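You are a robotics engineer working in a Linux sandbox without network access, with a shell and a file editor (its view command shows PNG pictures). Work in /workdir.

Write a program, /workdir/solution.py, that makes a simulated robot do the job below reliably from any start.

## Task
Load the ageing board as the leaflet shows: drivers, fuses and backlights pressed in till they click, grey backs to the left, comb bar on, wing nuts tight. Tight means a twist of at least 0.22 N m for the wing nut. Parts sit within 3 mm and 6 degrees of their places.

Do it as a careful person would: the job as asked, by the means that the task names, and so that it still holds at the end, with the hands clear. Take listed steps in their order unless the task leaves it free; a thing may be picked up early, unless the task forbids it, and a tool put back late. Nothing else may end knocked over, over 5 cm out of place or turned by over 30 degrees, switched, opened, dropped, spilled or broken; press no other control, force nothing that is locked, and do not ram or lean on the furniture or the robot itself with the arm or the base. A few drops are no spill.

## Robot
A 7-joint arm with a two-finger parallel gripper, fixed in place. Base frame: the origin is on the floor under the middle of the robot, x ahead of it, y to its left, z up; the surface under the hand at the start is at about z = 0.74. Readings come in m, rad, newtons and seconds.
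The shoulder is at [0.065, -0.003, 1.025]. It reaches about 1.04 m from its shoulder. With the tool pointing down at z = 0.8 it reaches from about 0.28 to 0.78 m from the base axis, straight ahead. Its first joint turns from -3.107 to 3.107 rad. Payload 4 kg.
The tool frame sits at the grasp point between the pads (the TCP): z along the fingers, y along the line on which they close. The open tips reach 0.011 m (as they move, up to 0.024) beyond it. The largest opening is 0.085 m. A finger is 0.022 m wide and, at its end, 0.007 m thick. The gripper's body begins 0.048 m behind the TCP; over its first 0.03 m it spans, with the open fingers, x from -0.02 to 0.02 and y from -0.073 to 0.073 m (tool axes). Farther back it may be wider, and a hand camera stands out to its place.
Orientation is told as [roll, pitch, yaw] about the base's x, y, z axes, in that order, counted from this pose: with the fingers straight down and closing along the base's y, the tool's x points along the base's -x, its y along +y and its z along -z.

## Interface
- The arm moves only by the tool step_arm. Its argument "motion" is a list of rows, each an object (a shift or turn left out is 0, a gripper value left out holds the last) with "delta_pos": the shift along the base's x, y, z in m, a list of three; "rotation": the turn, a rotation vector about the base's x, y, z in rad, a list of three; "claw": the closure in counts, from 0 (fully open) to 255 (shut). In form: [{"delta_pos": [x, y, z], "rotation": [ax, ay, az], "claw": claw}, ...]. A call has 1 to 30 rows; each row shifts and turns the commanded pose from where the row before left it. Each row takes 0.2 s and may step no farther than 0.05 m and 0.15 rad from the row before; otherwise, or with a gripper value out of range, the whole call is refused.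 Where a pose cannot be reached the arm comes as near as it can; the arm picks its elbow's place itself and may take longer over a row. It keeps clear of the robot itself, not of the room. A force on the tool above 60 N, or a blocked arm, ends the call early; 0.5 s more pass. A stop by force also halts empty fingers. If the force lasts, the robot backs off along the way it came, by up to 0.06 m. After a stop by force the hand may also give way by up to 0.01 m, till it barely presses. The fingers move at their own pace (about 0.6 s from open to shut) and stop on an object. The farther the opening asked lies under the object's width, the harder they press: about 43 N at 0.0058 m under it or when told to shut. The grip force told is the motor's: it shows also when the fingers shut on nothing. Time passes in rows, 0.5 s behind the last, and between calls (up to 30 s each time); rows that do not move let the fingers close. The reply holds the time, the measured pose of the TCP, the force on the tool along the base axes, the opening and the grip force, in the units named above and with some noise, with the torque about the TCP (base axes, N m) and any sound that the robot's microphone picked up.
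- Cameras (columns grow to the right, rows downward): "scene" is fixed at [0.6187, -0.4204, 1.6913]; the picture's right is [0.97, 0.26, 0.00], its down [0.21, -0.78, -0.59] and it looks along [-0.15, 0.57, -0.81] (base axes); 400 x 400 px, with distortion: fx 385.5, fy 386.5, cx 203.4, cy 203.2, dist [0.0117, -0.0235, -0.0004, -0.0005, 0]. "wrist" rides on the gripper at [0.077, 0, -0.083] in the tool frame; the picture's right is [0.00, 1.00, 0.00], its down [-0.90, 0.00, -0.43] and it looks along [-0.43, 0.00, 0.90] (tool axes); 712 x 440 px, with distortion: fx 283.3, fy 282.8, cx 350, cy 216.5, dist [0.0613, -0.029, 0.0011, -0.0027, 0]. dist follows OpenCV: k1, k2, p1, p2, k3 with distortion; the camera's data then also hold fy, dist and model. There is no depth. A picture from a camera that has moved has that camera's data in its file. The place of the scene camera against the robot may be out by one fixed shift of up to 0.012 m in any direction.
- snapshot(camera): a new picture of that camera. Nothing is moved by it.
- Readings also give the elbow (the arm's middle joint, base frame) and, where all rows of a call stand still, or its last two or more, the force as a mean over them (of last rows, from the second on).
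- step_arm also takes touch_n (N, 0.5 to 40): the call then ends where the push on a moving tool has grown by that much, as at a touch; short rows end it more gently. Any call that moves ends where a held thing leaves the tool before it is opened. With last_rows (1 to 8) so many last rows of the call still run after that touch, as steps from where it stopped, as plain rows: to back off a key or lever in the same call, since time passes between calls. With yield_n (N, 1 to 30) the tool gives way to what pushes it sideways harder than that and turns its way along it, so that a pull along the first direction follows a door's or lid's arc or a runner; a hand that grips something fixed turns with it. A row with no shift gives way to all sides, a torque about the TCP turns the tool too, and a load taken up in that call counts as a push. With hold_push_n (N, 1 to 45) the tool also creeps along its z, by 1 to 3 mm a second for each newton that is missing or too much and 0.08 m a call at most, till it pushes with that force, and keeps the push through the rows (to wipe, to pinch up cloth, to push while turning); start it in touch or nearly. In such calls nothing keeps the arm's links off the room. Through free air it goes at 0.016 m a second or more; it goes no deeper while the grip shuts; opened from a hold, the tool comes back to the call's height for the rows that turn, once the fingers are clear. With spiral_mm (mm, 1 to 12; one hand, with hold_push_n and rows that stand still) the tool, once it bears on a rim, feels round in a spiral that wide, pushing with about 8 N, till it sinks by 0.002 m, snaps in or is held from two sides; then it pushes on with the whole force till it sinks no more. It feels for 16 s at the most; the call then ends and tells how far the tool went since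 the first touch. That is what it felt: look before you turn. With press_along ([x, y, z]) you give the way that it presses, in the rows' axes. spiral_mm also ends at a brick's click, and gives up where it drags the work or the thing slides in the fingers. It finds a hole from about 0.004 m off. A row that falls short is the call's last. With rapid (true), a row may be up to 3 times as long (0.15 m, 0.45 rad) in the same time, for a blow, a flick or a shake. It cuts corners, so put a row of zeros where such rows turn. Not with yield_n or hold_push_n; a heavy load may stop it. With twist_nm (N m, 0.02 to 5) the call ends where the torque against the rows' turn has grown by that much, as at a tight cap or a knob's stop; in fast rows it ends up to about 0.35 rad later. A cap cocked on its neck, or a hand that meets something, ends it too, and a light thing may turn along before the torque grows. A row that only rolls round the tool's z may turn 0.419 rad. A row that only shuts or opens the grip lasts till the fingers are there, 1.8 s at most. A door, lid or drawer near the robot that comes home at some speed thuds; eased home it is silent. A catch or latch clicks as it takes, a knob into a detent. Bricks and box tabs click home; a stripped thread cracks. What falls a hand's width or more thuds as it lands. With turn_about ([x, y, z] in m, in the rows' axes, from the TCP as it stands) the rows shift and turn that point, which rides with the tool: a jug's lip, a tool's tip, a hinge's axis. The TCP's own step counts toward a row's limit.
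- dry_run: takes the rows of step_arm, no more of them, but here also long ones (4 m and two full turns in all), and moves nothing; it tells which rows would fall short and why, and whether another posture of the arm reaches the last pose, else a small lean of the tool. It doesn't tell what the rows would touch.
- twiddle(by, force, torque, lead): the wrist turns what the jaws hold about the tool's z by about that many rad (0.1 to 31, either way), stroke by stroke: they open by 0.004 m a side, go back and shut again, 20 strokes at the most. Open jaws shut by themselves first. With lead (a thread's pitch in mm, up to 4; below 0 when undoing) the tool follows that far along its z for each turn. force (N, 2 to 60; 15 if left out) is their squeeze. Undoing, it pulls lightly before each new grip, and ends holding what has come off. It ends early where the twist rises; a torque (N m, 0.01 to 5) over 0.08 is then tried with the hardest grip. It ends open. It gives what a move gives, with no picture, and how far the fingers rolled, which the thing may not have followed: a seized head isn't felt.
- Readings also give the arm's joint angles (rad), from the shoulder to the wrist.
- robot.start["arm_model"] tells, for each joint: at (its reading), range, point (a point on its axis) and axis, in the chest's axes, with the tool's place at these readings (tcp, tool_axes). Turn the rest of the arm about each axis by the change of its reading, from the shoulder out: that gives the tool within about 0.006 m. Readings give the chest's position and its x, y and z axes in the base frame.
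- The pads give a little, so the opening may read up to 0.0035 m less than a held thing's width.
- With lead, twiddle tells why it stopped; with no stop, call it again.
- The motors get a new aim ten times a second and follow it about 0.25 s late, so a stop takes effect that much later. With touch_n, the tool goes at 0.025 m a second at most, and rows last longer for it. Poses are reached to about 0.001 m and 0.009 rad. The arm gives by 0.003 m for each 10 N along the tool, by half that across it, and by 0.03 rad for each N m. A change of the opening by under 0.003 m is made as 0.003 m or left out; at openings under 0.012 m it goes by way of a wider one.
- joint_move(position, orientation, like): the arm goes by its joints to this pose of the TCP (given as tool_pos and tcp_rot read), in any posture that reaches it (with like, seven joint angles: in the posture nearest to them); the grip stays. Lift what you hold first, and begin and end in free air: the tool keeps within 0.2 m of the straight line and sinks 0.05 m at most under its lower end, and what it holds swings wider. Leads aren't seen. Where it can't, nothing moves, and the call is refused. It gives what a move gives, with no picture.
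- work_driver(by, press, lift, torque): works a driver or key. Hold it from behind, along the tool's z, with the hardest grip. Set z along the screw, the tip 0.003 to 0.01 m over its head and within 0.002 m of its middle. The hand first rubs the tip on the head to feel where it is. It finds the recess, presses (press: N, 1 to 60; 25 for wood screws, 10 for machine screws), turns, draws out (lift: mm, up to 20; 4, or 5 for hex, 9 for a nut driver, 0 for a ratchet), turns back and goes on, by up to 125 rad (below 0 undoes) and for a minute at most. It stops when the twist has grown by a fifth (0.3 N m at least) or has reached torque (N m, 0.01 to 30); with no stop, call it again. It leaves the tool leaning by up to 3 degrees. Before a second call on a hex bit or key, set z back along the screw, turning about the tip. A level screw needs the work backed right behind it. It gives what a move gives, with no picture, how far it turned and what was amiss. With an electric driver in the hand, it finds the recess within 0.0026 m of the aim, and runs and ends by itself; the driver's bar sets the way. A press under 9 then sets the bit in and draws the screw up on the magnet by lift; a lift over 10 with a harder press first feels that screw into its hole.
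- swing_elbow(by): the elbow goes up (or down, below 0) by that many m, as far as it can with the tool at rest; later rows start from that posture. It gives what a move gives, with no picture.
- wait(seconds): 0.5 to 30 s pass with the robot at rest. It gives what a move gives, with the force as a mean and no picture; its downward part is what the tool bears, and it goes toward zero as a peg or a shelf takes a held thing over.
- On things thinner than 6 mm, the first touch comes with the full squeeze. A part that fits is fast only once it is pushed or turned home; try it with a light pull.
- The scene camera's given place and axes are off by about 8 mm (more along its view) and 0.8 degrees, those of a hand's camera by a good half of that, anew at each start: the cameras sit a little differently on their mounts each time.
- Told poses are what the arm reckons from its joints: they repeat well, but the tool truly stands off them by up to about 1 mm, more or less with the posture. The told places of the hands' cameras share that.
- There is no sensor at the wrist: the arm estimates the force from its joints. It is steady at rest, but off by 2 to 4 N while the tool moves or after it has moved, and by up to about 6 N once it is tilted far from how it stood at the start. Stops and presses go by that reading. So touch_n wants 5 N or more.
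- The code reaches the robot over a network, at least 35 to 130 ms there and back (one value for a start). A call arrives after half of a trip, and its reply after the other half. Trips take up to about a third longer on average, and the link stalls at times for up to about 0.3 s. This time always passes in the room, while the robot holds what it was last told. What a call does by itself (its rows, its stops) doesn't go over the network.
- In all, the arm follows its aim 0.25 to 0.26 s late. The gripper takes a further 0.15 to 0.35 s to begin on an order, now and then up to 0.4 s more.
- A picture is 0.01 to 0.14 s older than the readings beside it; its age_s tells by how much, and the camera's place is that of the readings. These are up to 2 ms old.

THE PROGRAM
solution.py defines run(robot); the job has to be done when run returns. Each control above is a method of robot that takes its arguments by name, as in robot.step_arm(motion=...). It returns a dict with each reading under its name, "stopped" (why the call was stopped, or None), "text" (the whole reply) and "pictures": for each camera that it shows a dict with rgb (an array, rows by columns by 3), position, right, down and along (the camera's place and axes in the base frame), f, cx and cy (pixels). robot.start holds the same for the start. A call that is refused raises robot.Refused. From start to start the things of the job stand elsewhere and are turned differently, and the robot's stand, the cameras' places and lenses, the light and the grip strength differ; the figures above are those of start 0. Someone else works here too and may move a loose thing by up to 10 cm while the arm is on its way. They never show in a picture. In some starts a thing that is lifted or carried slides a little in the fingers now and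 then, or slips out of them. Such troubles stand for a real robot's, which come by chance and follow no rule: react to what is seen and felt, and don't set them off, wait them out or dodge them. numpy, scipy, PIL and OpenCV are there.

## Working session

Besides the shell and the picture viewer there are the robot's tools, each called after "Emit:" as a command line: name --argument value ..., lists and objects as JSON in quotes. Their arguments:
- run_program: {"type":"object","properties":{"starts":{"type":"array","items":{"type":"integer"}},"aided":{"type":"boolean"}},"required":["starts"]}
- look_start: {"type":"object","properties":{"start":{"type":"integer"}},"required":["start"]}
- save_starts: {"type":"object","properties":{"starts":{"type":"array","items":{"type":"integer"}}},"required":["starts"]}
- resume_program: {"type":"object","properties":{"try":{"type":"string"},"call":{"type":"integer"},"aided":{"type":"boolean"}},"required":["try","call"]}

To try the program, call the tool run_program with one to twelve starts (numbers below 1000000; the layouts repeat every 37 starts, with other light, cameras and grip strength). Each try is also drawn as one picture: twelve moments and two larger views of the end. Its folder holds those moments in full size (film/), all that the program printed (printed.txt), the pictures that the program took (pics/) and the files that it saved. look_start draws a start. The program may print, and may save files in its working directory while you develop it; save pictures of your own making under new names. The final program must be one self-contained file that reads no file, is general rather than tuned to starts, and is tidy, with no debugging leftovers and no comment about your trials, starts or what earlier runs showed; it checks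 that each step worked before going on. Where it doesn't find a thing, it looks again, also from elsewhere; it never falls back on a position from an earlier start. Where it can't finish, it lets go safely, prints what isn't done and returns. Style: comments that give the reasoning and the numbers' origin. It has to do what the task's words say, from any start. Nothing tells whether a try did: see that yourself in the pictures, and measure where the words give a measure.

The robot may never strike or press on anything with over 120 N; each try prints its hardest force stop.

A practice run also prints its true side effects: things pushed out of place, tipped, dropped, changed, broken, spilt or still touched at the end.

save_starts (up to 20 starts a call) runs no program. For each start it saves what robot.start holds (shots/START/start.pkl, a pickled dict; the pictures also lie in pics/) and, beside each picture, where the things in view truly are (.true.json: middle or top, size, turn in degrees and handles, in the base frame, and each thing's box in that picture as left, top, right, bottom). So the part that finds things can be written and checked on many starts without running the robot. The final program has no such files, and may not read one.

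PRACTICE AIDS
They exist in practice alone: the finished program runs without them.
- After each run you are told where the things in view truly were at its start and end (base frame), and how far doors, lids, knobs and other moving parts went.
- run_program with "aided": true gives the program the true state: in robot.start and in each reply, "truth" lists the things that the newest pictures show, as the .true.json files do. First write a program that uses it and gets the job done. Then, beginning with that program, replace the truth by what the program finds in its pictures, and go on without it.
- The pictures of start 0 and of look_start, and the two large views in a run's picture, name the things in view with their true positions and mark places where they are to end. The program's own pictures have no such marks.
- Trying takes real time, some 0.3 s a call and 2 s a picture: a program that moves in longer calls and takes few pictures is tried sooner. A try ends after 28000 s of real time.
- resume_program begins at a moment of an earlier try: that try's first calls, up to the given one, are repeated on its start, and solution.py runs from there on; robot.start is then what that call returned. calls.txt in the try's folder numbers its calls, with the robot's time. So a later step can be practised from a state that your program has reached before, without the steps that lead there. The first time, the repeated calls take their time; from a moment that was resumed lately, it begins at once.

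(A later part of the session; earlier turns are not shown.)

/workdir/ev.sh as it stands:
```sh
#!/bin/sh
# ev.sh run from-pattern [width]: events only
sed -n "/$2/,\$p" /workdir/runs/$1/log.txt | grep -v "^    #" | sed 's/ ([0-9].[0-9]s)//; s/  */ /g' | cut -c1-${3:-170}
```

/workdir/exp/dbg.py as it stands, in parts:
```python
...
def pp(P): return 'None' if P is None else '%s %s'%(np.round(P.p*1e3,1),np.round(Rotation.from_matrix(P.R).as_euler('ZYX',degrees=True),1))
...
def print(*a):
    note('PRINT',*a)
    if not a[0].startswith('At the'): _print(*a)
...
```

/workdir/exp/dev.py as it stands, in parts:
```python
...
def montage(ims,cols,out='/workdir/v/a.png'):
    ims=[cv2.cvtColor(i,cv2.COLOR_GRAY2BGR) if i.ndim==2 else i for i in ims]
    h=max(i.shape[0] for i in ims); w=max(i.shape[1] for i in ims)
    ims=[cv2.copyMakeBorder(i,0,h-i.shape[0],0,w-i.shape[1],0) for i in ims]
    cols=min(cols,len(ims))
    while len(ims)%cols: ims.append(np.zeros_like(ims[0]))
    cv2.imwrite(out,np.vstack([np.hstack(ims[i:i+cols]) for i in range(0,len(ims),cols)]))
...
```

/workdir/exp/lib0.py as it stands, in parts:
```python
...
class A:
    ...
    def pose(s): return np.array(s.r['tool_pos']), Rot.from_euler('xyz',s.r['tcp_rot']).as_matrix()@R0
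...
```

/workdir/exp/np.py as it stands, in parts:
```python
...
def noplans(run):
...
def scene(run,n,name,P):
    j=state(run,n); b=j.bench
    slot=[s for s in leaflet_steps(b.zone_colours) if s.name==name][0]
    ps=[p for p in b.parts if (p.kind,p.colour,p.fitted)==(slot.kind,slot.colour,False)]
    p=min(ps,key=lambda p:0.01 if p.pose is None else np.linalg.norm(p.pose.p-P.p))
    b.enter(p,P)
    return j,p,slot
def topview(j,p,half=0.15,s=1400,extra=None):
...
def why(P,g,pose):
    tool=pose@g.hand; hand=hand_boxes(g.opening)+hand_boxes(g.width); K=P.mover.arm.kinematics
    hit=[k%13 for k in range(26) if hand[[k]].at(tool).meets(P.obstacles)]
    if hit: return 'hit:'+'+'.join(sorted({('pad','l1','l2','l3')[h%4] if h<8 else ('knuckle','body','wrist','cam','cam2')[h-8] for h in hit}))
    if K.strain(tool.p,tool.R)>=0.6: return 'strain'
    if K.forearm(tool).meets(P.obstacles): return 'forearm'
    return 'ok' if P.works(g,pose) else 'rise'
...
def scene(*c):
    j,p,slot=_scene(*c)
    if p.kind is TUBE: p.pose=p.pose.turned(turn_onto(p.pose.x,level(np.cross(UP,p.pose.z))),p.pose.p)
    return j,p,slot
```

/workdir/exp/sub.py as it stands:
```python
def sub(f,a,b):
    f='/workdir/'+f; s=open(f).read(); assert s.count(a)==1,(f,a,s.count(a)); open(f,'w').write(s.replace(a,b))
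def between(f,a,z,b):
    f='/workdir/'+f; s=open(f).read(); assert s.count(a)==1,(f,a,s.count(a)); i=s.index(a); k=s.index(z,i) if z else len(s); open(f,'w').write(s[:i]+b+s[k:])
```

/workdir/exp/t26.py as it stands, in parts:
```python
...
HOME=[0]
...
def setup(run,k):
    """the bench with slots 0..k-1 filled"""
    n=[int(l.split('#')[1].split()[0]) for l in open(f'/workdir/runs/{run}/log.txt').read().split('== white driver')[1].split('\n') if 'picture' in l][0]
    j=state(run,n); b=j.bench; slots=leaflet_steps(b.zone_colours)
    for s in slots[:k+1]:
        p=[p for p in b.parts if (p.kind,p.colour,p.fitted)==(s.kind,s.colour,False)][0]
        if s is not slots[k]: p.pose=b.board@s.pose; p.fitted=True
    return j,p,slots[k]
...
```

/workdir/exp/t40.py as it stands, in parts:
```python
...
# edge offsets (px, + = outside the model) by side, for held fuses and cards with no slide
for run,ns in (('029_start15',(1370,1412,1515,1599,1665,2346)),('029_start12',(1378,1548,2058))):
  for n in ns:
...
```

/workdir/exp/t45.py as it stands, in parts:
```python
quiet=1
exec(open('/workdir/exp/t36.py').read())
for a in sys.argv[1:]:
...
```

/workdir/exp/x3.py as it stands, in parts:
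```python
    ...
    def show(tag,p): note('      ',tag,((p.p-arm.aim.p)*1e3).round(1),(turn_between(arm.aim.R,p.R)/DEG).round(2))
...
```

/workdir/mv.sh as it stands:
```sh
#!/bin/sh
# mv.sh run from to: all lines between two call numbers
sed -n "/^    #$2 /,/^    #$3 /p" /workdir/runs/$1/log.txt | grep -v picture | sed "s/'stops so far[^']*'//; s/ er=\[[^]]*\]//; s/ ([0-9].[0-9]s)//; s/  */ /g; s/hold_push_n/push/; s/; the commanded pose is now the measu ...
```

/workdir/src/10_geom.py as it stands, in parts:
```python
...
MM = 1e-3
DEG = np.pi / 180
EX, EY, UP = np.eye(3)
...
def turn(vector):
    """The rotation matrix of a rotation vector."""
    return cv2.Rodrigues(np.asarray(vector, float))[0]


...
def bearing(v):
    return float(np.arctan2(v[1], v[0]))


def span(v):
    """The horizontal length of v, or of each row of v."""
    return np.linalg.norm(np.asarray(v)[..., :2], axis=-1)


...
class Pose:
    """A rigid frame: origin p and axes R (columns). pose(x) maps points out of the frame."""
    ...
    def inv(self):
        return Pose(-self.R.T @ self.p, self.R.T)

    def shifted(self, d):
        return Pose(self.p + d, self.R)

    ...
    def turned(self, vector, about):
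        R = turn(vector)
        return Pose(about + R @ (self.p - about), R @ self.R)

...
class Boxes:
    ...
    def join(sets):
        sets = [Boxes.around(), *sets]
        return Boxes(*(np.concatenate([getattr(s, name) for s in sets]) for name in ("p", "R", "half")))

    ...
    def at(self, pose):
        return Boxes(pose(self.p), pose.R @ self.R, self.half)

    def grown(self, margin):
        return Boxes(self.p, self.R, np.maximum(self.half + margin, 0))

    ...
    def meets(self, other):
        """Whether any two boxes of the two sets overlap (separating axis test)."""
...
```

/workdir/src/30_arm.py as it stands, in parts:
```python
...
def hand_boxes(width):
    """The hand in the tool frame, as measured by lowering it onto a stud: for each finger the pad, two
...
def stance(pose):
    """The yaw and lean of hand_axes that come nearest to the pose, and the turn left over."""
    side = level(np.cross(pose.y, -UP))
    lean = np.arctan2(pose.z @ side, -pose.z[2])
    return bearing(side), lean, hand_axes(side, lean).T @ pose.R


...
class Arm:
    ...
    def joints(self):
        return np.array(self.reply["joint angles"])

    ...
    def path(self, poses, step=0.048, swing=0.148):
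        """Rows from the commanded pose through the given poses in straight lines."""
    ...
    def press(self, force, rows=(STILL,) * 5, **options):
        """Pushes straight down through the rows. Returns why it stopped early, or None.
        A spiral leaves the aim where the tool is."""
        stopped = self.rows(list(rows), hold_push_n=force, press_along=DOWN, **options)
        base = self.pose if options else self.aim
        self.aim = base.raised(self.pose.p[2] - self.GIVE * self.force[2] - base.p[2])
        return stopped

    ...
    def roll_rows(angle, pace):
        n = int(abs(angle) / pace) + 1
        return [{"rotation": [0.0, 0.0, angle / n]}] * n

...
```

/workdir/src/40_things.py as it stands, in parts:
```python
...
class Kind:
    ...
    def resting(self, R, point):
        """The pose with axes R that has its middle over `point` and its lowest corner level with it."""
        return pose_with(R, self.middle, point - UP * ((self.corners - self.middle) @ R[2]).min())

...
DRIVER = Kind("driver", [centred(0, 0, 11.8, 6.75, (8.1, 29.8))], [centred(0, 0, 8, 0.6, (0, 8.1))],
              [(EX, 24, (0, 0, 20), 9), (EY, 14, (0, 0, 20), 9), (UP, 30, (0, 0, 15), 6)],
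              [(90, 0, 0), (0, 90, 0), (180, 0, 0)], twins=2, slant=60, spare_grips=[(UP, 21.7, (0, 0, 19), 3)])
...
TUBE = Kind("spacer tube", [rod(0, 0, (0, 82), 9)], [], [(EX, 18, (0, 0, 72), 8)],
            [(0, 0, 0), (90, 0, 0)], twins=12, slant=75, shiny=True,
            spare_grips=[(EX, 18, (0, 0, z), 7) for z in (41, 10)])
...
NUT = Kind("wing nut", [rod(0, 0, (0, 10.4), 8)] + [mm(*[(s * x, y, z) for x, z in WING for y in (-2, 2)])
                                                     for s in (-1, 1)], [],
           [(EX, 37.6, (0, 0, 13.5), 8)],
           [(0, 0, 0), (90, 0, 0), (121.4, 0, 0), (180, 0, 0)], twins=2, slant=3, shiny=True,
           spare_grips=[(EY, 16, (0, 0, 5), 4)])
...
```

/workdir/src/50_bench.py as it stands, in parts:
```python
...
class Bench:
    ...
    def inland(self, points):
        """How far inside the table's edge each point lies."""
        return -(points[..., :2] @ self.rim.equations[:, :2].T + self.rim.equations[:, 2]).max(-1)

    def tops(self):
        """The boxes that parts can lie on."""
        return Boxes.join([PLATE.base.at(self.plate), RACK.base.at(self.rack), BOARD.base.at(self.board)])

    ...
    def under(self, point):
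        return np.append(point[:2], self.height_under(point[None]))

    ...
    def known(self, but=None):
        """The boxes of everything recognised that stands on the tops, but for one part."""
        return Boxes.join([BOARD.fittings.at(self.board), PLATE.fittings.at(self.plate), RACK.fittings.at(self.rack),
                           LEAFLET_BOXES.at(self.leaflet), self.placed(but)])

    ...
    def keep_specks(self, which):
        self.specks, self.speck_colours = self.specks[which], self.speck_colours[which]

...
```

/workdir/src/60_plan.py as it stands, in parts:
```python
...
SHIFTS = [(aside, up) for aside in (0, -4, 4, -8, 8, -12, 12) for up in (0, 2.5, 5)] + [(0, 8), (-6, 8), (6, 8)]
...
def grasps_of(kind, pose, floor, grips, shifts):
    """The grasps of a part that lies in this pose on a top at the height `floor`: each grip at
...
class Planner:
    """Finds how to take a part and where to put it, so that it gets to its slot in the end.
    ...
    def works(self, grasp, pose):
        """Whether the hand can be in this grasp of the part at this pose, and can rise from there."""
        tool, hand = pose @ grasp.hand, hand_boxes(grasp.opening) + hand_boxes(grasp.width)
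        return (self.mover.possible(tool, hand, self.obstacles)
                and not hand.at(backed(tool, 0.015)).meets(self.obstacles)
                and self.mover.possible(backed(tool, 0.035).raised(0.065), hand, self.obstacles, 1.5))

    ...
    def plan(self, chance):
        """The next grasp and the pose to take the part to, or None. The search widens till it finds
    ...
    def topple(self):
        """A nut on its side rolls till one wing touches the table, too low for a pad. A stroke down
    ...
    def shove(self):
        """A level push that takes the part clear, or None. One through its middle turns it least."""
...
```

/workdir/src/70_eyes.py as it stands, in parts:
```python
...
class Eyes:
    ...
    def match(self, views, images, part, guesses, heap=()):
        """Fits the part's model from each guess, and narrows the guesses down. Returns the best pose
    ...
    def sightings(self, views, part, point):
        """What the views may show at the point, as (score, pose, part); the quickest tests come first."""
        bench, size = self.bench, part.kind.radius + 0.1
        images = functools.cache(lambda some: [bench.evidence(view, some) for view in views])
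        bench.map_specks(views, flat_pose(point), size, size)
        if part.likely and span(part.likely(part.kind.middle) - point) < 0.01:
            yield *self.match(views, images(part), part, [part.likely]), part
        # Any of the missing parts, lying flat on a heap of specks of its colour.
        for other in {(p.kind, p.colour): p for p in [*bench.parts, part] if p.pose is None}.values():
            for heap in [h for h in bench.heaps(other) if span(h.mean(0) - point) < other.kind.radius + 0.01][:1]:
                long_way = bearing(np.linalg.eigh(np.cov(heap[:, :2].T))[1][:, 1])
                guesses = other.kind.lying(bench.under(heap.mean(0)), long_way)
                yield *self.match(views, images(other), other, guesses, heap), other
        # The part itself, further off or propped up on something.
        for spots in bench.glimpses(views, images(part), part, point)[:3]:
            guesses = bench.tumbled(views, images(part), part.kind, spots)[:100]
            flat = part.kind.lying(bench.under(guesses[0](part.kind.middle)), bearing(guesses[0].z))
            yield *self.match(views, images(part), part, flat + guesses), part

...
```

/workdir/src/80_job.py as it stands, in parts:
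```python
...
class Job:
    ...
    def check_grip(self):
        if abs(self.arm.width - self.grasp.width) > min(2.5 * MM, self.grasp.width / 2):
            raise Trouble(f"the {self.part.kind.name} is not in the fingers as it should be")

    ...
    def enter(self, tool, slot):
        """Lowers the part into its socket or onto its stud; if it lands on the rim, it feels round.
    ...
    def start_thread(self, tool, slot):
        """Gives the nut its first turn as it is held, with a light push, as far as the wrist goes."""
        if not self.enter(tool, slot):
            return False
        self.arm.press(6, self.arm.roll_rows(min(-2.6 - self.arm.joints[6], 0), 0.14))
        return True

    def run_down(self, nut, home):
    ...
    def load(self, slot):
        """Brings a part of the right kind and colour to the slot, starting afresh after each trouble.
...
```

```bash
cd /workdir && cat > exp/t46.py <<'EOF'
# t46.py run ... : all NOPLAN cases of the runs, top views
import os
quiet=1
exec(open('/workdir/exp/t36.py').read())
ims=[]
for r in sys.argv[1:]:
  for c in noplans(r.replace('s','_start')):
    j,p,slot=scene(*c); b=j.bench; HOME[0]=b.board@slot.pose; P=Planner(j.mover,p,HOME[0])
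    G=list(grasps_of(p.kind,p.pose,b.under(p.middle)[2],p.kind.grips+p.kind.spare_grips,SHIFTS))
    t=time.time(); d=P.topple() or P.shove(); t=time.time()-t
    print(c[:3],pp(p.pose),'r=%.3f'%span(p.middle),len(G),collections.Counter(why(P,g,p.pose) for g in G).most_common(6),show(P.plan(0),p),d and ((d[1]*1e3).round(),round(stance(d[0])[1]/DEG)),'%.0fs'%t)
    im=topview(j,p,0.2,900,d and p.kind.boxes.at(p.pose.shifted(d[1]))+hand_boxes(MM)[[0,4,9]].at(d[0])); cv2.putText(im,'%s:%d'%c[:2],(5,20),0,0.5,(0,0,255),1); ims.append(im)
montage(ims,4)
EOF
python exp/t46.py 032s125 032s129
```

```text
('032_start125', 86, 'white driver') [814.9 247.4 745.9] [63.1  0.  90. ] r=0.862 2030 [('strain', 651), ('hit:body+knuckle+l3+wrist', 179), ('hit:pad', 157), ('hit:body+knuckle+l3', 131), ('hit:cam', 130), ('hit:wrist', 113)] None (array([-19.,  -5.,   0.]), 25) 3s
('032_start125', 105, 'white driver') [804.4 247.9 745.9] [-118.1    0.   -90. ] r=0.852 2033 [('strain', 347), ('hit:pad', 265), ('hit:body+knuckle+l3', 138), ('hit:body+knuckle+l3+pad', 100), ('hit:wrist', 97), ('hit:cam', 86)] None None 9s
('032_start129', 260, 'green driver') [535.6 171.9 769.7] [ 91.1   0.  180. ] r=0.563 2112 [('hit:l1+l2+pad', 1136), ('hit:l1+pad', 306), ('hit:l1+l2+l3+pad+wrist', 98), ('hit:cam+l1+l2+pad', 84), ('hit:l1+l2+l3+pad', 65), ('hit:cam+cam2+l1+l2+pad', 51)] None (array([-104.,   60.,    0.]), 0) 1s
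('032_start129', 325, 'orange driver') [858.1 276.  746.7] [-102.1    0.    90. ] r=0.889 2030 [('strain', 1036), ('hit:wrist', 622), ('hit:cam+wrist', 144), ('hit:cam', 125), ('hit:cam2', 49), ('hit:cam+cam2', 27)] None (array([-61.,  35.,   0.]), 45) 2s
('032_start129', 341, 'orange driver') [804.3 304.3 746.7] [-119.    0.   90.] r=0.850 2030 [('hit:wrist', 242), ('strain', 235), ('hit:body+knuckle+wrist', 210), ('hit:cam+cam2+wrist', 165), ('hit:cam', 147), ('hit:body+cam+knuckle+wrist', 139)] None (array([-39.,  10.,   0.]), 45) 1s
('032_start129', 356, 'orange driver') [777.6 314.2 746.7] [ 48.4   0.  -90. ] r=0.832 2033 [('hit:body+cam+cam2+knuckle+l3+wrist', 120), ('hit:body+knuckle+l3+pad+wrist', 97), ('hit:body+knuckle+l3+wrist', 82), ('strain', 71), ('hit:cam', 68), ('hit:cam+cam2+pad+wrist', 66)] None (array([20.,  0.,  0.]), 45) 3s
('032_start129', 370, 'orange driver') [786.4 318.6 746.7] [ 50.8   0.  -90. ] r=0.841 2033 [('hit:body+cam+cam2+knuckle+l3+wrist', 140), ('hit:body+cam+cam2+knuckle+l3+pad+wrist', 125), ('hit:body+cam+cam2+knuckle+l1+l3+pad+wrist', 98), ('strain', 81), ('hit:body+knuckle+l3+pad+wrist', 77), ('hit:cam+cam2+pad+wrist', 74)] None None 7s
```

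View /workdir/v/a.png

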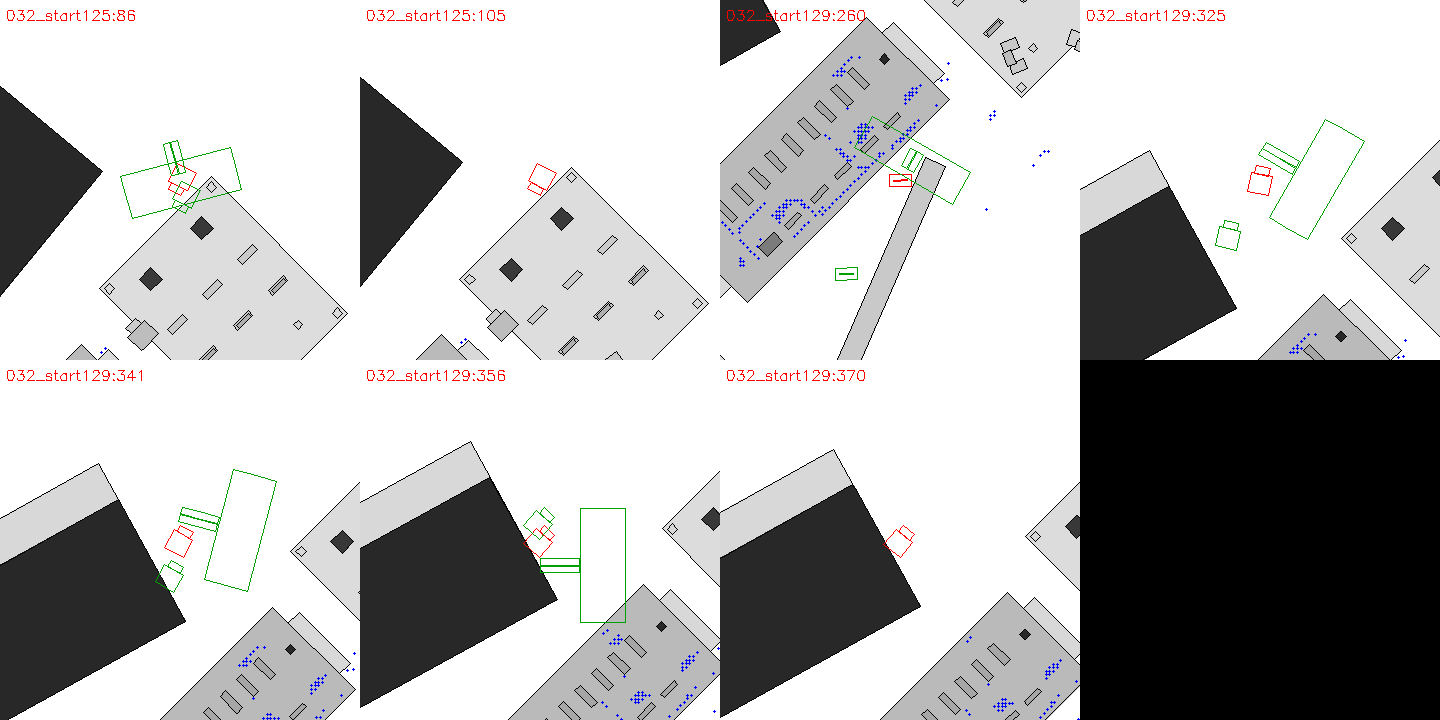

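```bash
cd /workdir && ls shots | tr '\n' ' '; echo; ls runs | sed 's/_start/ /' | awk '{l[$2%37]=l[$2%37]" "$1} END{for(k in l) print k":"l[k]}' | sort -n | cut -c1-100; cat exp/dev.py | head -70
```

```text
0 1 10 11 12 13 14 15 16 17 18 19 2 20 21 22 23 3 4 5 6 7 8 9 
0: 010 011 012 022 023 025
1: 014 022
2: 010 013 015 016 017 018 019 022 023
3: 014 020 021 023 025 026 027 028 032
4: 014 026 029 031
5: 010 014 022 023
6: 004 005 006 007 008 009 022 023 025 030
7: 010 014 023 025 032
8: 023 024 026
9: 014 026 032
10: 026 032
11: 026
12: 029
13: 031
14: 032
15: 029
16: 032
18: 032
21: 032
22: 014 022 023
import pickle,glob,sys,time
for f in sorted(glob.glob('/workdir/src/*.py')): exec(compile(open(f).read(),f,'exec'))
np.set_printoptions(suppress=True,linewidth=170,precision=3)
@functools.lru_cache(None)
def loadlog(run): return pickle.load(open(f'/workdir/runs/{run}/log.pkl','rb'))
def rpose(r): return Pose(r['tool_pos'],Rotation.from_euler('xyz',r['tcp_rot']).as_matrix()@TOOL_DOWN)
def mkview(l,gain=1,mount=Pose()): return View(l[1],hand_boxes(l[2]['width'])[IN_VIEW].at(rpose(l[2])),gain,mount)
def draw(view,model,pose,s=2,crop=None,col=(0,0,255),im=None,screens=Boxes.around(),mid=None):
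    if im is None: im=cv2.resize(np.clip(view.rgb[:,:,::-1],0,255).astype('u1'),None,fx=s,fy=s,interpolation=cv2.INTER_CUBIC)
    pts,*_=model.outline(view,pose,screens,1.0)
    for p in view.pixels(pose(pts)):
        q=np.rint((p+0.5)*s-0.5).astype(int)
        if 0<=q[0]<im.shape[1] and 0<=q[1]<im.shape[0]: im[q[1],q[0]]=col
    if crop:
        c=(view.pixels(pose(model.start.mean(0) if mid is None else mid))*s).astype(int); im=cv2.copyMakeBorder(im,crop,crop,crop,crop,0)
        c=np.clip(c,0,[im.shape[1]-2*crop,im.shape[0]-2*crop]); im=im[c[1]:c[1]+2*crop,c[0]:c[0]+2*crop]
    return im
def montage(ims,cols,out='/workdir/v/a.png'):
    ims=[cv2.cvtColor(i,cv2.COLOR_GRAY2BGR) if i.ndim==2 else i for i in ims]
    h=max(i.shape[0] for i in ims); w=max(i.shape[1] for i in ims)
    ims=[cv2.copyMakeBorder(i,0,h-i.shape[0],0,w-i.shape[1],0) for i in ims]
    cols=min(cols,len(ims))
    while len(ims)%cols: ims.append(np.zeros_like(ims[0]))
    cv2.imwrite(out,np.vstack([np.hstack(ims[i:i+cols]) for i in range(0,len(ims),cols)]))
def pp(P): return '%s %s'%(np.round(P.p*1e3,1),np.round(Rotation.from_matrix(P.R).as_euler('ZYX',degrees=True),1))
import warnings; warnings.filterwarnings('ignore',message='Gimbal')
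import json
from PIL import Image
KINDS={k.name:k for k in (DRIVER,FUSE,CARD,TUBE,BAR,NUT)}
def _ps(o): return None if o is None else Pose(o[1],o[2])
def entry(run,n):
    return [e for e in loadlog(run) if e['n']<=n][-1]
@functools.lru_cache(None)
def _pics(run): return [(f[:-5],json.load(open(f))) for f in sorted(glob.glob(f'/workdir/runs/{run}/pics/*_wrist.json'),key=lambda f:int(f.split('/')[-1].split('_')[0]))[1:]]
def picture(run,n):
    L=loadlog(run); k=[e['n'] for e in L].index(n); P=_pics(run)
    f,d=P[k] if len(P)==len(L) else min(P,key=lambda p:np.linalg.norm(p[1]['position']-_ps(L[k]['tool'])(CAMERA)))
    assert np.linalg.norm(d['position']-_ps(L[k]['tool'])(CAMERA))<0.003
    return dict(d,rgb=np.array(Image.open(f+'.png').convert('RGB')))
def view_of(run,e,mount=None):
    if isinstance(e,int): e=entry(run,e)
    v=View(picture(run,e['n']),hand_boxes(e['width'])[IN_VIEW].at(_ps(e['tool'])),e['gain'],mount or _ps(e['mount'])); v.n=e['n']; v.truth=e['truth']; return v
class FakeRobot:
    class Refused(Exception): pass
    def __init__(s,k=0): s.start=pickle.load(open(f'/workdir/shots/{k}/start.pkl','rb'))
def _rim(r):
    if r is None or hasattr(r,'equations'): return r
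    if r.shape[1]==2: return ConvexHull(r)
    P=np.array([np.linalg.solve([a[:2],c[:2]],[-a[2],-c[2]]) for a,c in itertools.combinations(r,2) if abs(np.linalg.det([a[:2],c[:2]]))>1e-9])
    return ConvexHull(P[(P@r[:,:2].T+r[:,2]).max(1)<1e-7])
def state(run,n):
    e=entry(run,n); j=Job(FakeRobot()); b=j.bench
    b.board,b.plate,b.rack,b.leaflet=map(_ps,e['fix']); b.table=e['table']; b.rim=_rim(e['rim']); b.zone_colours=e['zones']
    b.specks,b.speck_colours=e['specks'][0].astype(float),e['specks'][1].astype(int)
    for name,col,pose,fit_ in e['parts']:
        p=Part(KINDS[name],col,_ps(pose)); p.fitted=fit_; b.parts.append(p)
    t=_ps(e['tool']); j.arm.aim=t; j.arm.reply=dict(j.arm.reply,tool_pos=t.p,tcp_rot=Rotation.from_matrix(t.R@TOOL_DOWN).as_euler('xyz'),width=e['width'])
    j.eyes.mount=_ps(e['mount'])
    if e['held']: j.held=_ps(e['held'][1])
    return j
def bgr(v,s=1): return cv2.resize(np.clip(v.rgb[:,:,::-1],0,255).astype('u1'),None,fx=s,fy=s,interpolation=cv2.INTER_AREA if s<1 else cv2.INTER_CUBIC)
exec(open('/workdir/exp/cases.py').read())
```

```bash
cd /workdir && ./ev.sh 032_start120 '== left wing nut' 170 | grep -v "match" | head -30; ./mv.sh 032_start120 585 614 170
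```

```text
== left wing nut
 plan wing nut w=38/48 d=6.5 yaw -80 lean 40 roll 0 -> stage yaw -29 lean -35 at [522. 39. 745.] tilt 15
 refit #569 wing nut share 0.92 moved [0.3 0.2 0.1] rot [-0. -0. -0.1] 
 in_hand #578 foot d(tool)=[0.2 0.2 0.1] rot [-0.1 0.3 0. ] share 0.92/0.94 
 sink True d=[ 0. 0.1 -3.5]
 examine for white wing nut at [520. 40. 755.]
 ENTER white wing nut [522.7 39.2 740.1] [64. -0. -0.]
 plan wing nut w=38/48 d=5.0 yaw -30 lean -0 roll 0 -> HOME yaw 11 lean -0 at [473. 317. 858.] tilt 0
 refit #590 wing nut share 0.76 moved [-0.1 -0.1 0.1] rot [ 0. 0. -0.] 
 in_hand #600 foot d(tool)=[0. 0.2 0.1] rot [-0.1 -0. 0. ] share 0.89/0.90 
 board_near #600 d=[-0. -0.2 0.1]
 line_up tool home [478.3 322.5 886.2]
 seat left wing nut True d=[-3.6 0.3 6.6]
 push 2 F=[-6.48 0.41 2.02] 
 !! Job.secure: Trouble('the wing nut is not on its stud')
PRINT At the left wing nut: the wing nut is not on its stud.
 recovered likely [472.8 316.8 864.2] [-20. 0.5 -0.3]
 examine for white wing nut at [473. 317. 874.]
 examine for white wing nut at [517. 307. 769.]
 examine for white wing nut at [427. 564. 747.]
 examine for white wing nut at [379. 545. 747.]
 examine for white wing nut at [473. 317. 874.]
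 examine for white wing nut at [439. 290. 766.]
 examine for white wing nut at [456. 186. 747.]
 examine for white wing nut at [553. 274. 769.]
 examine for white wing nut at [473. 317. 874.]
 examine for white wing nut at [403. 300. 747.]
 examine for white wing nut at [470. 355. 747.]
 examine for white wing nut at [527. 306. 769.]
 examine for white wing nut at [473. 317. 874.]
 #585 7 t=1014 p=[532.9 41.2 835.5] e=[-0.4 0.2 0. ] F=[-0.55 1.12 1.74] w=85.1 
 #587 7 t=1016 p=[459.1 -41.2 835.6] e=[ 0.4 -0.1 0.1] F=[0.39 1.2 0.92] w=85.1 
 match #584 white wing nut g=1 n=0 score 0.38 [524.8 39. 741.7] [-118. 5.9 15.5] 
 match #584 white wing nut g=54 n=17 score 0.34 [523.4 40.3 740.1] [-127.5 9.2 -1.9] 
 match #584 white wing nut g=154 n=0 score 0.82 [522.7 39.2 740.1] [64. -0. -0.] 
 ENTER white wing nut [522.7 39.2 740.1] [64. -0. -0.]
 #no
 plan wing nut w=38/48 d=5.0 yaw -30 lean -0 roll 0 -> HOME yaw 11 lean -0 at [473. 317. 858.] tilt 0
 #589 8 t=1024 p=[530.2 35.7 803.5] e=[ 0.3 -0. -0. ] F=[-0.9 1.6 0.44] w=47.1 
 refit #590 wing nut share 0.76 moved [-0.1 -0.1 0.1] rot [ 0. 0. -0.] 
 #591 4 t=1025 p=[529.8 35.5 794.3] e=[ 0. -0.1 0.7] F=[0.48 0.82 0.34] w=47.1 
 #592 7{'touch_n': 12} t=1027 p=[529.9 35.4 768.5] e=[ 0.1 -0.2 -0.1] F=[-0.7 1.4 1. ] w=47.1 
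 #593 2 t=1029 p=[529.9 35.5 768.6] e=[ 0.1 -0.1 -0. ] F=[-0.59 1.42 0.96] w=37.6 
 #594 6 t=1031 p=[529.9 36.2 803.9] e=[0.1 0.6 0.3] F=[ 0.57 0.79 -0.96] w=37.6 
 #595 4 t=1032 p=[529.8 35.6 813.6] e=[-0. -0.1 -0.1] F=[-0.19 1.2 -0.42] w=37.6 
 #596 11 t=1035 p=[447.4 162. 861.3] e=[-0.1 -0.3 -0.1] F=[ 0.07 0.48 -0.72] w=37.6 
 #597 10 t=1038 p=[477.9 322.3 921.7] e=[-0.7 -0.3 -0.3] F=[-0.85 0.68 0.27] w=37.6 
 #598 swing q=[ 0.63 0.62 -0.05 1.39 0.03 1.13 0.11]
 #599 4 t=1041 p=[478.4 322.9 911.6] e=[-0.2 0.3 -0.4] F=[ 0.92 1.3 -0.45] w=37.6 
 #in
 in_hand #600 foot d(tool)=[0. 0.2 0.1] rot [-0.1 -0. 0. ] share 0.89/0.90 
 board_near #600 d=[-0. -0.2 0.1]
 #601 4 t=1042 p=[478.4 322.6 904.5] e=[0.1 0.1 0.3] F=[0.33 0.89 0.06] w=37.6 
 line_up tool home [478.3 322.5 886.2]
 #602 5{'touch_n': 8} t=1044 p=[478.5 322.4 893.8] e=[ 0.1 -0.1 7.4] F=[-0.2 -0.2 1.5] w=37.6 ['touch']
 #603 20{'push': 6} t=1048 p=[474.7 322.8 892.8] e=[-3.7 0.3 -1. ] F=[-6.5 0.1 5. ] w=15.2 
 seat left wing nut True d=[-3.6 0.3 6.6]
 #604 4 t=1050 p=[474.8 322.8 892.8] e=[-3.9 0.1 0.9] F=[-6.48 0.41 2.02] w=15.2 
 push 2 F=[-6.48 0.41 2.02] 
 #605 2 t=1052 p=[474.7 322.8 892.9] e=[-4. 0.1 1. ] F=[-0.63 1.18 0.49] w=47.1 
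 #606 6 t=1054 p=[479. 322.5 927.7] e=[ 0.3 -0.2 0.8] F=[-0.55 0.22 -0.84] w=47.1 
 #607 swing q=[ 0.74 0.61 0.14 1.39 -0.1 1.14 -2.5 ]
 #608 10 t=1058 p=[475.7 319.7 922.7] e=[ 0.4 -0.1 0.6] F=[-1.09 0.45 -0.78] w=47.1 
 #609 10 t=1060 p=[472.6 317.2 917.6] e=[-0.2 0.4 0.4] F=[0.71 1.4 0.87] w=47.1 
 #610 5 t=1062 p=[472.4 316.7 892.9] e=[-0.4 -0.1 0.7] F=[0.08 0.87 0.35] w=47.1 
 #611 2 t=1063 p=[472.4 316.6 893.2] e=[-0.3 -0.2 0.9] F=[-0.08 0.55 0.66] w=37.2 
 #612 2 t=1065 p=[472.4 316.8 892.2] e=[-0.3 0. -0.1] F=[-0.34 0.26 1.24] w=48.1 
 !! Job.secure: Trouble('the wing nut is not on its stud')
PRINT At the left wing nut: the wing nut is not on its stud.
 #613 6 t=1066 p=[472.3 316.9 927.7] e=[-0.4 0.1 0.4] F=[-0.09 0.14 -1.2 ] w=48.1 
 recovered likely [472.8 316.8 864.2] [-20. 0.5 -0.3]
 examine for white wing nut at [473. 317. 874.]
 #614 12 t=1069 p=[363.1 336.5 944.8] e=[0.2 0.5 0.6] F=[0.83 0.89 0.04] w=85.1 
```

```bash
cd /workdir && ./ev.sh 032_start120 'not on its stud' 150 | head -16; python exp/t41.py 032s120:621:473,317,874 2>&1 | tail -3; sed -n 1,12p exp/t41.py; sed -n 1,14p exp/t44.py
```

```text
 !! Job.secure: Trouble('the wing nut is not on its stud')
PRINT At the left wing nut: the wing nut is not on its stud.
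 recovered likely [472.8 316.8 864.2] [-20. 0.5 -0.3]
 examine for white wing nut at [473. 317. 874.]
 match #616 white wing nut g=1 n=0 score 0.37 [472.7 316.6 864.2] [-20.1 -0.1 -0.3] 
 match #616 white wing nut g=54 n=27 score 0.33 [471.1 290.8 772.1] [-89.9 -0.9 113.8] 
 match #616 white wing nut g=154 n=0 score 0.42 [472.3 297.8 771.8] [121.8 8.4 -98.7] 
 match #616 white wing nut g=154 n=0 score 0.39 [540.5 187.9 864.9] [-112.8 -0.1 -157.1] 
 match #616 white wing nut g=154 n=0 score 0.57 [528.4 297. 761.6] [-44.5 -0. -0. ] 
 match #616 white wing nut g=54 n=14 score 0.34 [516.6 317.8 769.2] [ -2. -19.5 93.8] 
 match #616 white wing nut g=154 n=0 score 0.35 [521.4 309.2 780.9] [-38.8 -6.8 172.9] 
 examine for white wing nut at [517. 307. 769.]
 match #630 white wing nut g=54 n=24 score 0.20 [503.4 310.9 769.6] [146.1 -0. 90. ] 
 match #630 white wing nut g=154 n=0 score 0.32 [524.4 324. 779.8] [139.5 58.6 -91.7] 
 match #630 white wing nut g=154 n=0 score 0.55 [506.9 192.6 766.8] [ 12.6 -23.4 -37. ] 
 match #630 white wing nut g=154 n=0 score 0.04 [388.8 408.6 764. ] [36.8 36.4 29.8] 
    run,n,pt,kind,col=a.split(':'); run=run.replace('s','_start'); pt=np.array(pt.split(','),float)*MM
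    ^^^^^^^^^^^^^^^^^
ValueError: not enough values to unpack (expected 5, got 3)
# t41.py run:n:x,y,z:kind:colour ... pictures from n on (3) round a point, with evidence
exec(open('/workdir/exp/dev.py').read())
ims=[]
for a in sys.argv[1:]:
    run,n,pt,kind,col=a.split(':'); run=run.replace('s','_start'); pt=np.array(pt.split(','),float)*MM
    es=[e for e in loadlog(run) if e['n']>=int(n)][:3]; j=state(run,es[0]['n']); part=Part([k for m,k in KINDS.items() if kind in m][0],col)
    print('specks near',(span(j.bench.specks-pt)<0.03).sum(),'after',(span(state(run,[e for e in loadlog(run) if e['n']>=int(n)][3]['n']).bench.specks-pt)<0.03).sum())
    R=50 if part.kind.radius<0.03 else 100
    for e in es:
        v=view_of(run,e); ims.append(crop(v,pt,R,100//R)); ev=j.bench.evidence(v,part); v.rgb=np.dstack([ev*127+127]*3); ims.append(crop(v,pt,R,100//R))
montage(ims,6)
__name__='x'
exec(open('/workdir/exp/t43.py').read())
ims=[]
for a in sys.argv[1:]:
    run,n=a.split(':'); run=run.replace('s','_start'); c=[c for c in examines(run) if c[1][0]>=int(n)][0]
    f=Eyes.match; R=[]
    def g(s,v,im,p,*k):
        r=f(s,v,im,p,*k); R.append((r[0],r[1],p.kind,v,s.bench.support(v,im,p,r[1]))); return r
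    Eyes.match=g; print(replay(c),c[5] and c[5][:90]); Eyes.match=f
    s,P,kind,vs,sup=max(R,key=lambda r:r[0]); print('  support %.2f'%sup,pp(P))
    ims+=[draw(v,kind.model,P,s=2 if kind.radius<0.03 else 1,crop=90,mid=kind.middle) for v in vs]
montage(ims,6)
```

```bash
cd /workdir && python exp/t41.py 032s120:615:473,317,874:nut:white 032s120:640:473,317,874:nut:white 2>&1 | tail -3
```

```text
specks near 4 after 23
specks near 23 after 20
```

View /workdir/v/a.png

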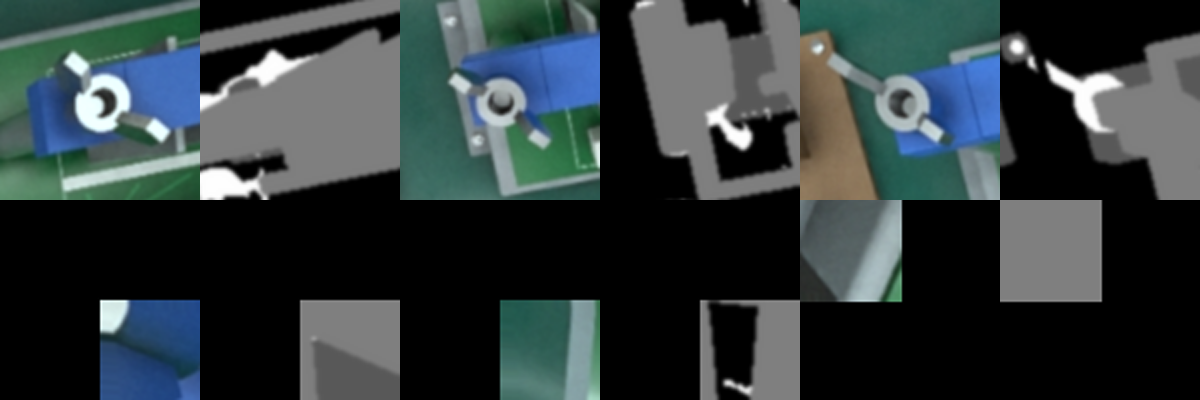

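```bash
cd /workdir && cat > /tmp/e.py <<'EOF'
exec(open('/workdir/exp/sub.py').read())
f='src/80_job.py'
sub(f,'''        """Gives the nut its first turn as it is held, with a light push, as far as the wrist goes."""
        if not self.enter(tool, slot):
            return False
        self.arm.press(6, self.arm.roll_rows(min(-2.6 - self.arm.joints[6], 0), 0.14))
        return True
''','''        """Gives the nut its first turn as it is held, with a light push, as far as the wrist goes. It may
        be held off its middle, so the hand goes round the nut's axis and not its own."""
        arm = self.arm
        if not self.enter(tool, slot):
            return False
        angles = np.arange(0, -2.6 - arm.joints[6], -0.14)
        arm.press(6, [arm.STILL] + arm.path(arm.aim.turned(UP * angle, arm.aim(self.held.p)) for angle in angles))
        self.check_grip()
        return True
''')
f='src/70_eyes.py'
sub(f,'''            yield *self.match(views, images(part), part, [part.likely]), part
''','''            yaws = range(0, 180, 15) if part.kind is NUT else [0]       # a nut may have turned on its stud
            yield *self.match(views, images(part), part, [part.likely @ Pose(R=turn(UP * a * DEG)) for a in yaws]), part
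''')
EOF
python /tmp/e.py; grep -n "roll_rows" src/*.py; python exp/t44.py 032s120:615
cat > exp/t47.py <<'EOF'
exec(open('/workdir/exp/dev.py').read())
for k in range(24):
    T=json.load(open(glob.glob(f'/workdir/shots/{k}/pics/*scene.true.json')[0]))
    T=T if isinstance(T,list) else T.get('things',T)
    if k==0: print(T[0],[t['name'] for t in T])
    tb=[np.array(t['centre']) for t in T if 'tube' in t['name']]
    print(k,(np.mean(tb,0)[:2]*1e3).round(),'u',np.round(bearing(tb[1]-tb[0])/DEG) if len(tb)>1 else '',' | '.join('%s %s r%.0f z%.0f y%.0f'%(t['name'][:3],(np.array(t['centre'][:2])*1e3).round(),span(t['centre'])*1e3,t['centre'][2]*1e3,t['yaw']) for t in T if 'driver' in t['name'] or 'nut' in t['name']))
EOF
python exp/t47.py
```

```text
src/30_arm.py:216:    def roll_rows(angle, pace):
src/30_arm.py:222:        stopped = self.rows(self.roll_rows(angle, pace), **options)
src/80_job.py:245:            arm.rows(arm.roll_rows(-0.04, 0.05) + [arm.STILL] * 2)
032s120:616 wing nut | wing nut 0.60 none [515. 309. 760.] 16s None
  support 0.65 [514.9 308.9 759.6] [-44.    7.9  -3.3]
{'name': 'blue comb bar', 'centre': [0.437, 0.048, 0.747], 'size': [0.306, 0.024, 0.014], 'yaw': -55.0, 'tilt': 0, 'foot_top_z': [0.74, 0.754], 'box': [161, 215, 205, 315]} ['blue comb bar', 'silver spacer tube', 'silver spacer tube', 'white plug-in backlight', 'white plug-in backlight', 'white plug-in backlight', 'green plug-in backlight', 'green plug-in backlight', 'green plug-in backlight', 'orange plug-in backlight', 'orange plug-in backlight', 'orange plug-in backlight', 'green driver block', 'orange driver block', 'white driver block', 'purple fuse']
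0 [782.  68.] u -45.0 gre [571.  34.] r572 z747 y-110 | ora [ 818. -120.] r827 z747 y20 | whi [709. 126.] r720 z750 y-110
1 [712. 140.] u -46.0 gre [644. 266.] r697 z747 y-66 | ora [409. 184.] r448 z747 y-173 | whi [494. 113.] r507 z747 y-144
2 [ 552. -355.] u -90.0 gre [ 726. -416.] r837 z747 y-96 | ora [ 317. -383.] r497 z747 y127 | whi [ 406. -193.] r450 z747 y-127
3 [782.  68.] u -45.0 gre [770. -82.] r774 z750 y106 | ora [ 646. -135.] r660 z747 y59 | whi [713. 206.] r742 z747 y-147
4 [712. 140.] u -46.0 gre [790. -14.] r790 z747 y101 | ora [833. 164.] r849 z747 y159 | whi [569.  15.] r569 z750 y-106
5 [748. 104.] u -44.0 gre [335. 291.] r444 z747 y34 | ora [809. 176.] r828 z747 y167 | whi [804. -32.] r805 z747 y-36
6 [ 552. -405.] u -90.0 gre [ 506. -323.] r600 z751 y-161 | ora [ 609. -234.] r652 z747 y-172 | whi [ 287. -398.] r491 z747 y8
7 [818.  34.] u -46.0 gre [ 682. -154.] r699 z747 y26 | ora [556. -22.] r556 z747 y-18 | whi [568.  57.] r571 z747 y-40
8 [748. 174.] u -45.0 gre [773. 276.] r821 z747 y-67 | ora [586. 138.] r602 z751 y166 | whi [438. 187.] r476 z747 y-149
9 [818.  34.] u -46.0 gre [ 884. -164.] r899 z747 y-17 | ora [616.   4.] r616 z747 y-34 | whi [750. 228.] r784 z747 y96 | win [ 684. -118.] r694 z748 y60
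10 [748. 104.] u -44.0 gre [775.  -2.] r775 z750 y115 | ora [570. 324.] r656 z747 y-82 | whi [731.  61.] r734 z751 y21
11 [712. 140.] u -46.0 gre [712. -74.] r716 z747 y-103 | ora [754.  61.] r756 z751 y-54 | whi [663. 338.] r744 z747 y96
12 [818. 174.] u -46.0 gre [868.  -3.] r868 z747 y174 | ora [656. -37.] r657 z747 y143 | whi [598.  59.] r601 z747 y80
13 [782. 140.] u -45.0 gre [724. 300.] r784 z747 y-171 | ora [871. 300.] r921 z747 y145 | whi [783. 145.] r796 z751 y-180
14 [748. 246.] u -45.0 gre [395. 373.] r543 z747 y-99 | ora [659. 286.] r718 z750 y-45 | whi [828. 241.] r862 z747 y63
15 [782. 140.] u -45.0 gre [626. 422.] r755 z747 y-122 | ora [820. -72.] r823 z747 y-93 | whi [687. 165.] r707 z751 y161
16 [748. 174.] u -45.0 gre [685. -81.] r690 z747 y39 | ora [782. 254.] r822 z747 y-143 | whi [882. 197.] r904 z747 y61
17 [782. 140.] u -45.0 gre [535.  95.] r543 z747 y103 | ora [597. 131.] r611 z747 y-19 | whi [ 712. -127.] r723 z747 y-127
18 [818. 104.] u -45.0 gre [586.  59.] r589 z747 y152 | ora [843. 279.] r888 z747 y-102 | whi [772. 221.] r803 z747 y27
19 [782. 140.] u -45.0 gre [634. -36.] r635 z747 y-18 | ora [539.  77.] r544 z747 y-106 | whi [786. 190.] r809 z750 y-131
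20 [712. 140.] u -46.0 gre [680. 312.] r748 z747 y48 | ora [419. 187.] r459 z747 y-33 | whi [751. 158.] r767 z749 y-134
21 [748. 104.] u -44.0 gre [ 665. -171.] r687 z747 y-67 | ora [ 702. -133.] r714 z747 y12 | whi [902.  19.] r902 z747 y-10
22 [ 552. -455.] u -90.0 gre [ 460. -556.] r722 z749 y-173 | ora [ 531. -607.] r806 z747 y80 | whi [ 599. -187.] r628 z747 y27
23 [782. 140.] u -45.0 gre [453. 229.] r508 z747 y-170 | ora [627.  81.] r632 z751 y-30 | whi [515.  52.] r518 z747 y-87
```

```bash
cd /workdir; cat > exp/mc.py <<'EOF'
import os
quiet=1
exec(open('/workdir/exp/t36.py').read())
RUNS=['032_start%d'%s for s in (114,118,121,125,127,129)]+['029_start12','029_start15','031_start4']
def sample(seed,kind=DRIVER,rmin=0.74):
    rng=np.random.default_rng(seed)
    j,p,slot=setup(RUNS[seed%len(RUNS)],int(rng.integers(3)) if kind is DRIVER else 18+int(rng.integers(2))); b=j.bench
    b.keep_specks(np.zeros(len(b.specks),bool))
    while True:
        q=b.plate.p+np.append(rng.uniform(-0.27,0.27,2),0)
        if span(q-b.plate.p)>0.27 or not rmin<span(q)<0.925: continue
        R=turn(UP*rng.uniform(0,6.28))@(DRIVER.rests[int(rng.random()<0.15)] if kind is DRIVER else NUT.rests[rng.choice([1,2])])
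        P=kind.resting(R,b.under(q))
        if kind.boxes.at(P).grown(-0.5*MM).meets(b.known(but=p)+b.tops()) or b.inland(q[None])[0]<0.03: continue
        p.pose=P; p.measured=True; return j,p,slot
def anyg(j,p,slot,shifts=SHIFTS):
    b=j.bench; P=Planner(j.mover,p,b.board@slot.pose)
    return any(P.works(g,p.pose) for sh in (SHIFTS[:1],shifts[1:]) for g in grasps_of(p.kind,p.pose,b.under(p.middle)[2],p.kind.grips+p.kind.spare_grips,sh))
def skewed(j,p,slot,offs,shifts=SHIFTS[:1]+SHIFTS[-4:-3]):
    P0=p.pose
    try:
        for a in offs:
            p.pose=P0.turned(UP*a*DEG,p.middle)
            if anyg(j,p,slot,shifts): return abs(a)
    finally: p.pose=P0
def notubes(j,p,slot,f):
    T=[(t,t.pose) for t in j.bench.parts if t.kind is TUBE]
    for t,_ in T: t.pose=None
    r=f()
    for t,P in T: t.pose=P
    return r
if sys.argv[0].endswith('mc.py'):
  for seed in range(int(sys.argv[1]),int(sys.argv[2])):
    j,p,slot=sample(seed)
    if anyg(j,p,slot): print(seed,'ok',flush=True); continue
    offs=(10,-10,20,-20,30,-30,45)
    print(seed,'r=%.3f'%span(p.middle),(j.bench.plate.inv()(p.middle)[:2]*1e3).round(),'skew',skewed(j,p,slot,offs),'notubes',notubes(j,p,slot,lambda:anyg(j,p,slot)),'both',notubes(j,p,slot,lambda:skewed(j,p,slot,(0,)+offs)),flush=True)
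EOF
export OMP_NUM_THREADS=1; (python exp/mc.py 0 100 > /tmp/m0.txt 2>&1 &  python exp/mc.py 100 200 > /tmp/m1.txt 2>&1; wait); grep -c ok /tmp/m0.txt /tmp/m1.txt; grep -hv ok /tmp/m0.txt /tmp/m1.txt
```

```text
/tmp/m0.txt:5
/tmp/m1.txt:5
0 r=0.813 [ 12. 100.] skew None notubes True both 0
Traceback (most recent call last):
  File "/workdir/exp/mc.py", line 34, in <module>
    j,p,slot=sample(seed)
             ~~~~~~^^^^^^
  File "/workdir/exp/mc.py", line 7, in sample
    j,p,slot=setup(RUNS[seed%len(RUNS)],int(rng.integers(3)) if kind is DRIVER else 18+int(rng.integers(2))); b=j.bench
             ~~~~~^^^^^^^^^^^^^^^^^^^^^^^^^^^^^^^^^^^^^^^^^^^^^^^^^^^^^^^^^^^^^^^^^^^^^^^^^^^^^^^^^^^^^^^^^^
  File "<string>", line 9, in setup
IndexError: list index out of range
Traceback (most recent call last):
  File "/workdir/exp/mc.py", line 34, in <module>
    j,p,slot=sample(seed)
             ~~~~~~^^^^^^
  File "/workdir/exp/mc.py", line 7, in sample
    j,p,slot=setup(RUNS[seed%len(RUNS)],int(rng.integers(3)) if kind is DRIVER else 18+int(rng.integers(2))); b=j.bench
             ~~~~~^^^^^^^^^^^^^^^^^^^^^^^^^^^^^^^^^^^^^^^^^^^^^^^^^^^^^^^^^^^^^^^^^^^^^^^^^^^^^^^^^^^^^^^^^^
  File "<string>", line 9, in setup
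IndexError: list index out of range
```

```bash
cd /workdir && sed -i "s/^RUNS=.*/RUNS=['032_start%d'%s for s in (114,118,121,125,127,129)]/" exp/mc.py; export OMP_NUM_THREADS=1; time (python exp/mc.py 0 150 > /tmp/m0.txt 2>&1 &  python exp/mc.py 150 300 > /tmp/m1.txt 2>&1; wait); grep -c ok /tmp/m0.txt /tmp/m1.txt; grep -hv ok /tmp/m0.txt /tmp/m1.txt
```

```text
/tmp/m0.txt:126
/tmp/m1.txt:128
0 r=0.813 [ 12. 100.] skew None notubes True both 0
9 r=0.899 [ 24. 188.] skew 20 notubes True both 0
17 r=0.845 [-48. 133.] skew 45 notubes True both 0
20 r=0.888 [ -2. 237.] skew None notubes False both None
22 r=0.784 [74. 43.] skew 10 notubes True both 0
25 r=0.789 [-21.  53.] skew 10 notubes True both 0
60 r=0.883 [ 67. 146.] skew 20 notubes True both 0
62 r=0.925 [ 18. 268.] skew None notubes False both None
71 r=0.896 [-95. 219.] skew 10 notubes False both 10
72 r=0.781 [-80. 128.] skew 10 notubes True both 0
80 r=0.752 [ 3. 69.] skew 10 notubes True both 0
84 r=0.862 [ 33. 147.] skew 30 notubes True both 0
86 r=0.886 [ 19. 221.] skew None notubes False both 10
103 r=0.858 [-15. 139.] skew 10 notubes True both 0
113 r=0.880 [84. 75.] skew 10 notubes True both 0
121 r=0.810 [-5. 67.] skew 20 notubes True both 0
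124 r=0.854 [ 36. 154.] skew 20 notubes True both 0
126 r=0.898 [ 61. 170.] skew 20 notubes True both 0
127 r=0.844 [-143.  208.] skew 45 notubes False both 45
138 r=0.885 [ 86. 132.] skew None notubes True both 0
144 r=0.905 [125. 122.] skew 10 notubes True both 0
147 r=0.887 [ 57. 158.] skew None notubes True both 0
148 r=0.794 [13. 98.] skew 20 notubes True both 0
149 r=0.895 [107.  75.] skew 20 notubes True both 0
151 r=0.869 [83. 62.] skew 30 notubes True both 0
160 r=0.808 [86. 64.] skew 20 notubes True both 0
166 r=0.779 [ 3. 87.] skew None notubes True both 0
168 r=0.898 [ 78. 156.] skew 10 notubes True both 0
169 r=0.909 [115.  85.] skew 30 notubes True both 0
170 r=0.902 [ 50. 220.] skew 30 notubes False both 20
176 r=0.922 [ 18. 264.] skew None notubes False both None
179 r=0.895 [  2. 160.] skew 20 notubes True both 0
187 r=0.812 [-41. 100.] skew None notubes True both 0
201 r=0.799 [-35. 105.] skew None notubes True both 0
204 r=0.902 [ 74. 164.] skew 20 notubes True both 0
205 r=0.833 [-68. 148.] skew 20 notubes True both 0
209 r=0.825 [-39. 103.] skew None notubes True both 0
229 r=0.918 [118.  96.] skew 30 notubes True both 0
235 r=0.917 [ 28. 180.] skew 10 notubes True both 0
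237 r=0.835 [-38. 146.] skew 20 notubes True both 0
247 r=0.897 [ 54. 130.] skew None notubes True both 0
248 r=0.861 [  2. 203.] skew None notubes False both None
270 r=0.913 [136. 123.] skew 20 notubes True both 0
273 r=0.906 [ 57. 180.] skew 30 notubes True both 0
279 r=0.869 [103. 111.] skew 10 notubes True both 0
299 r=0.893 [ 33. 135.] skew None notubes True both 0
real	0m41.986s
user	1m18.099s
sys	0m0.113s
```

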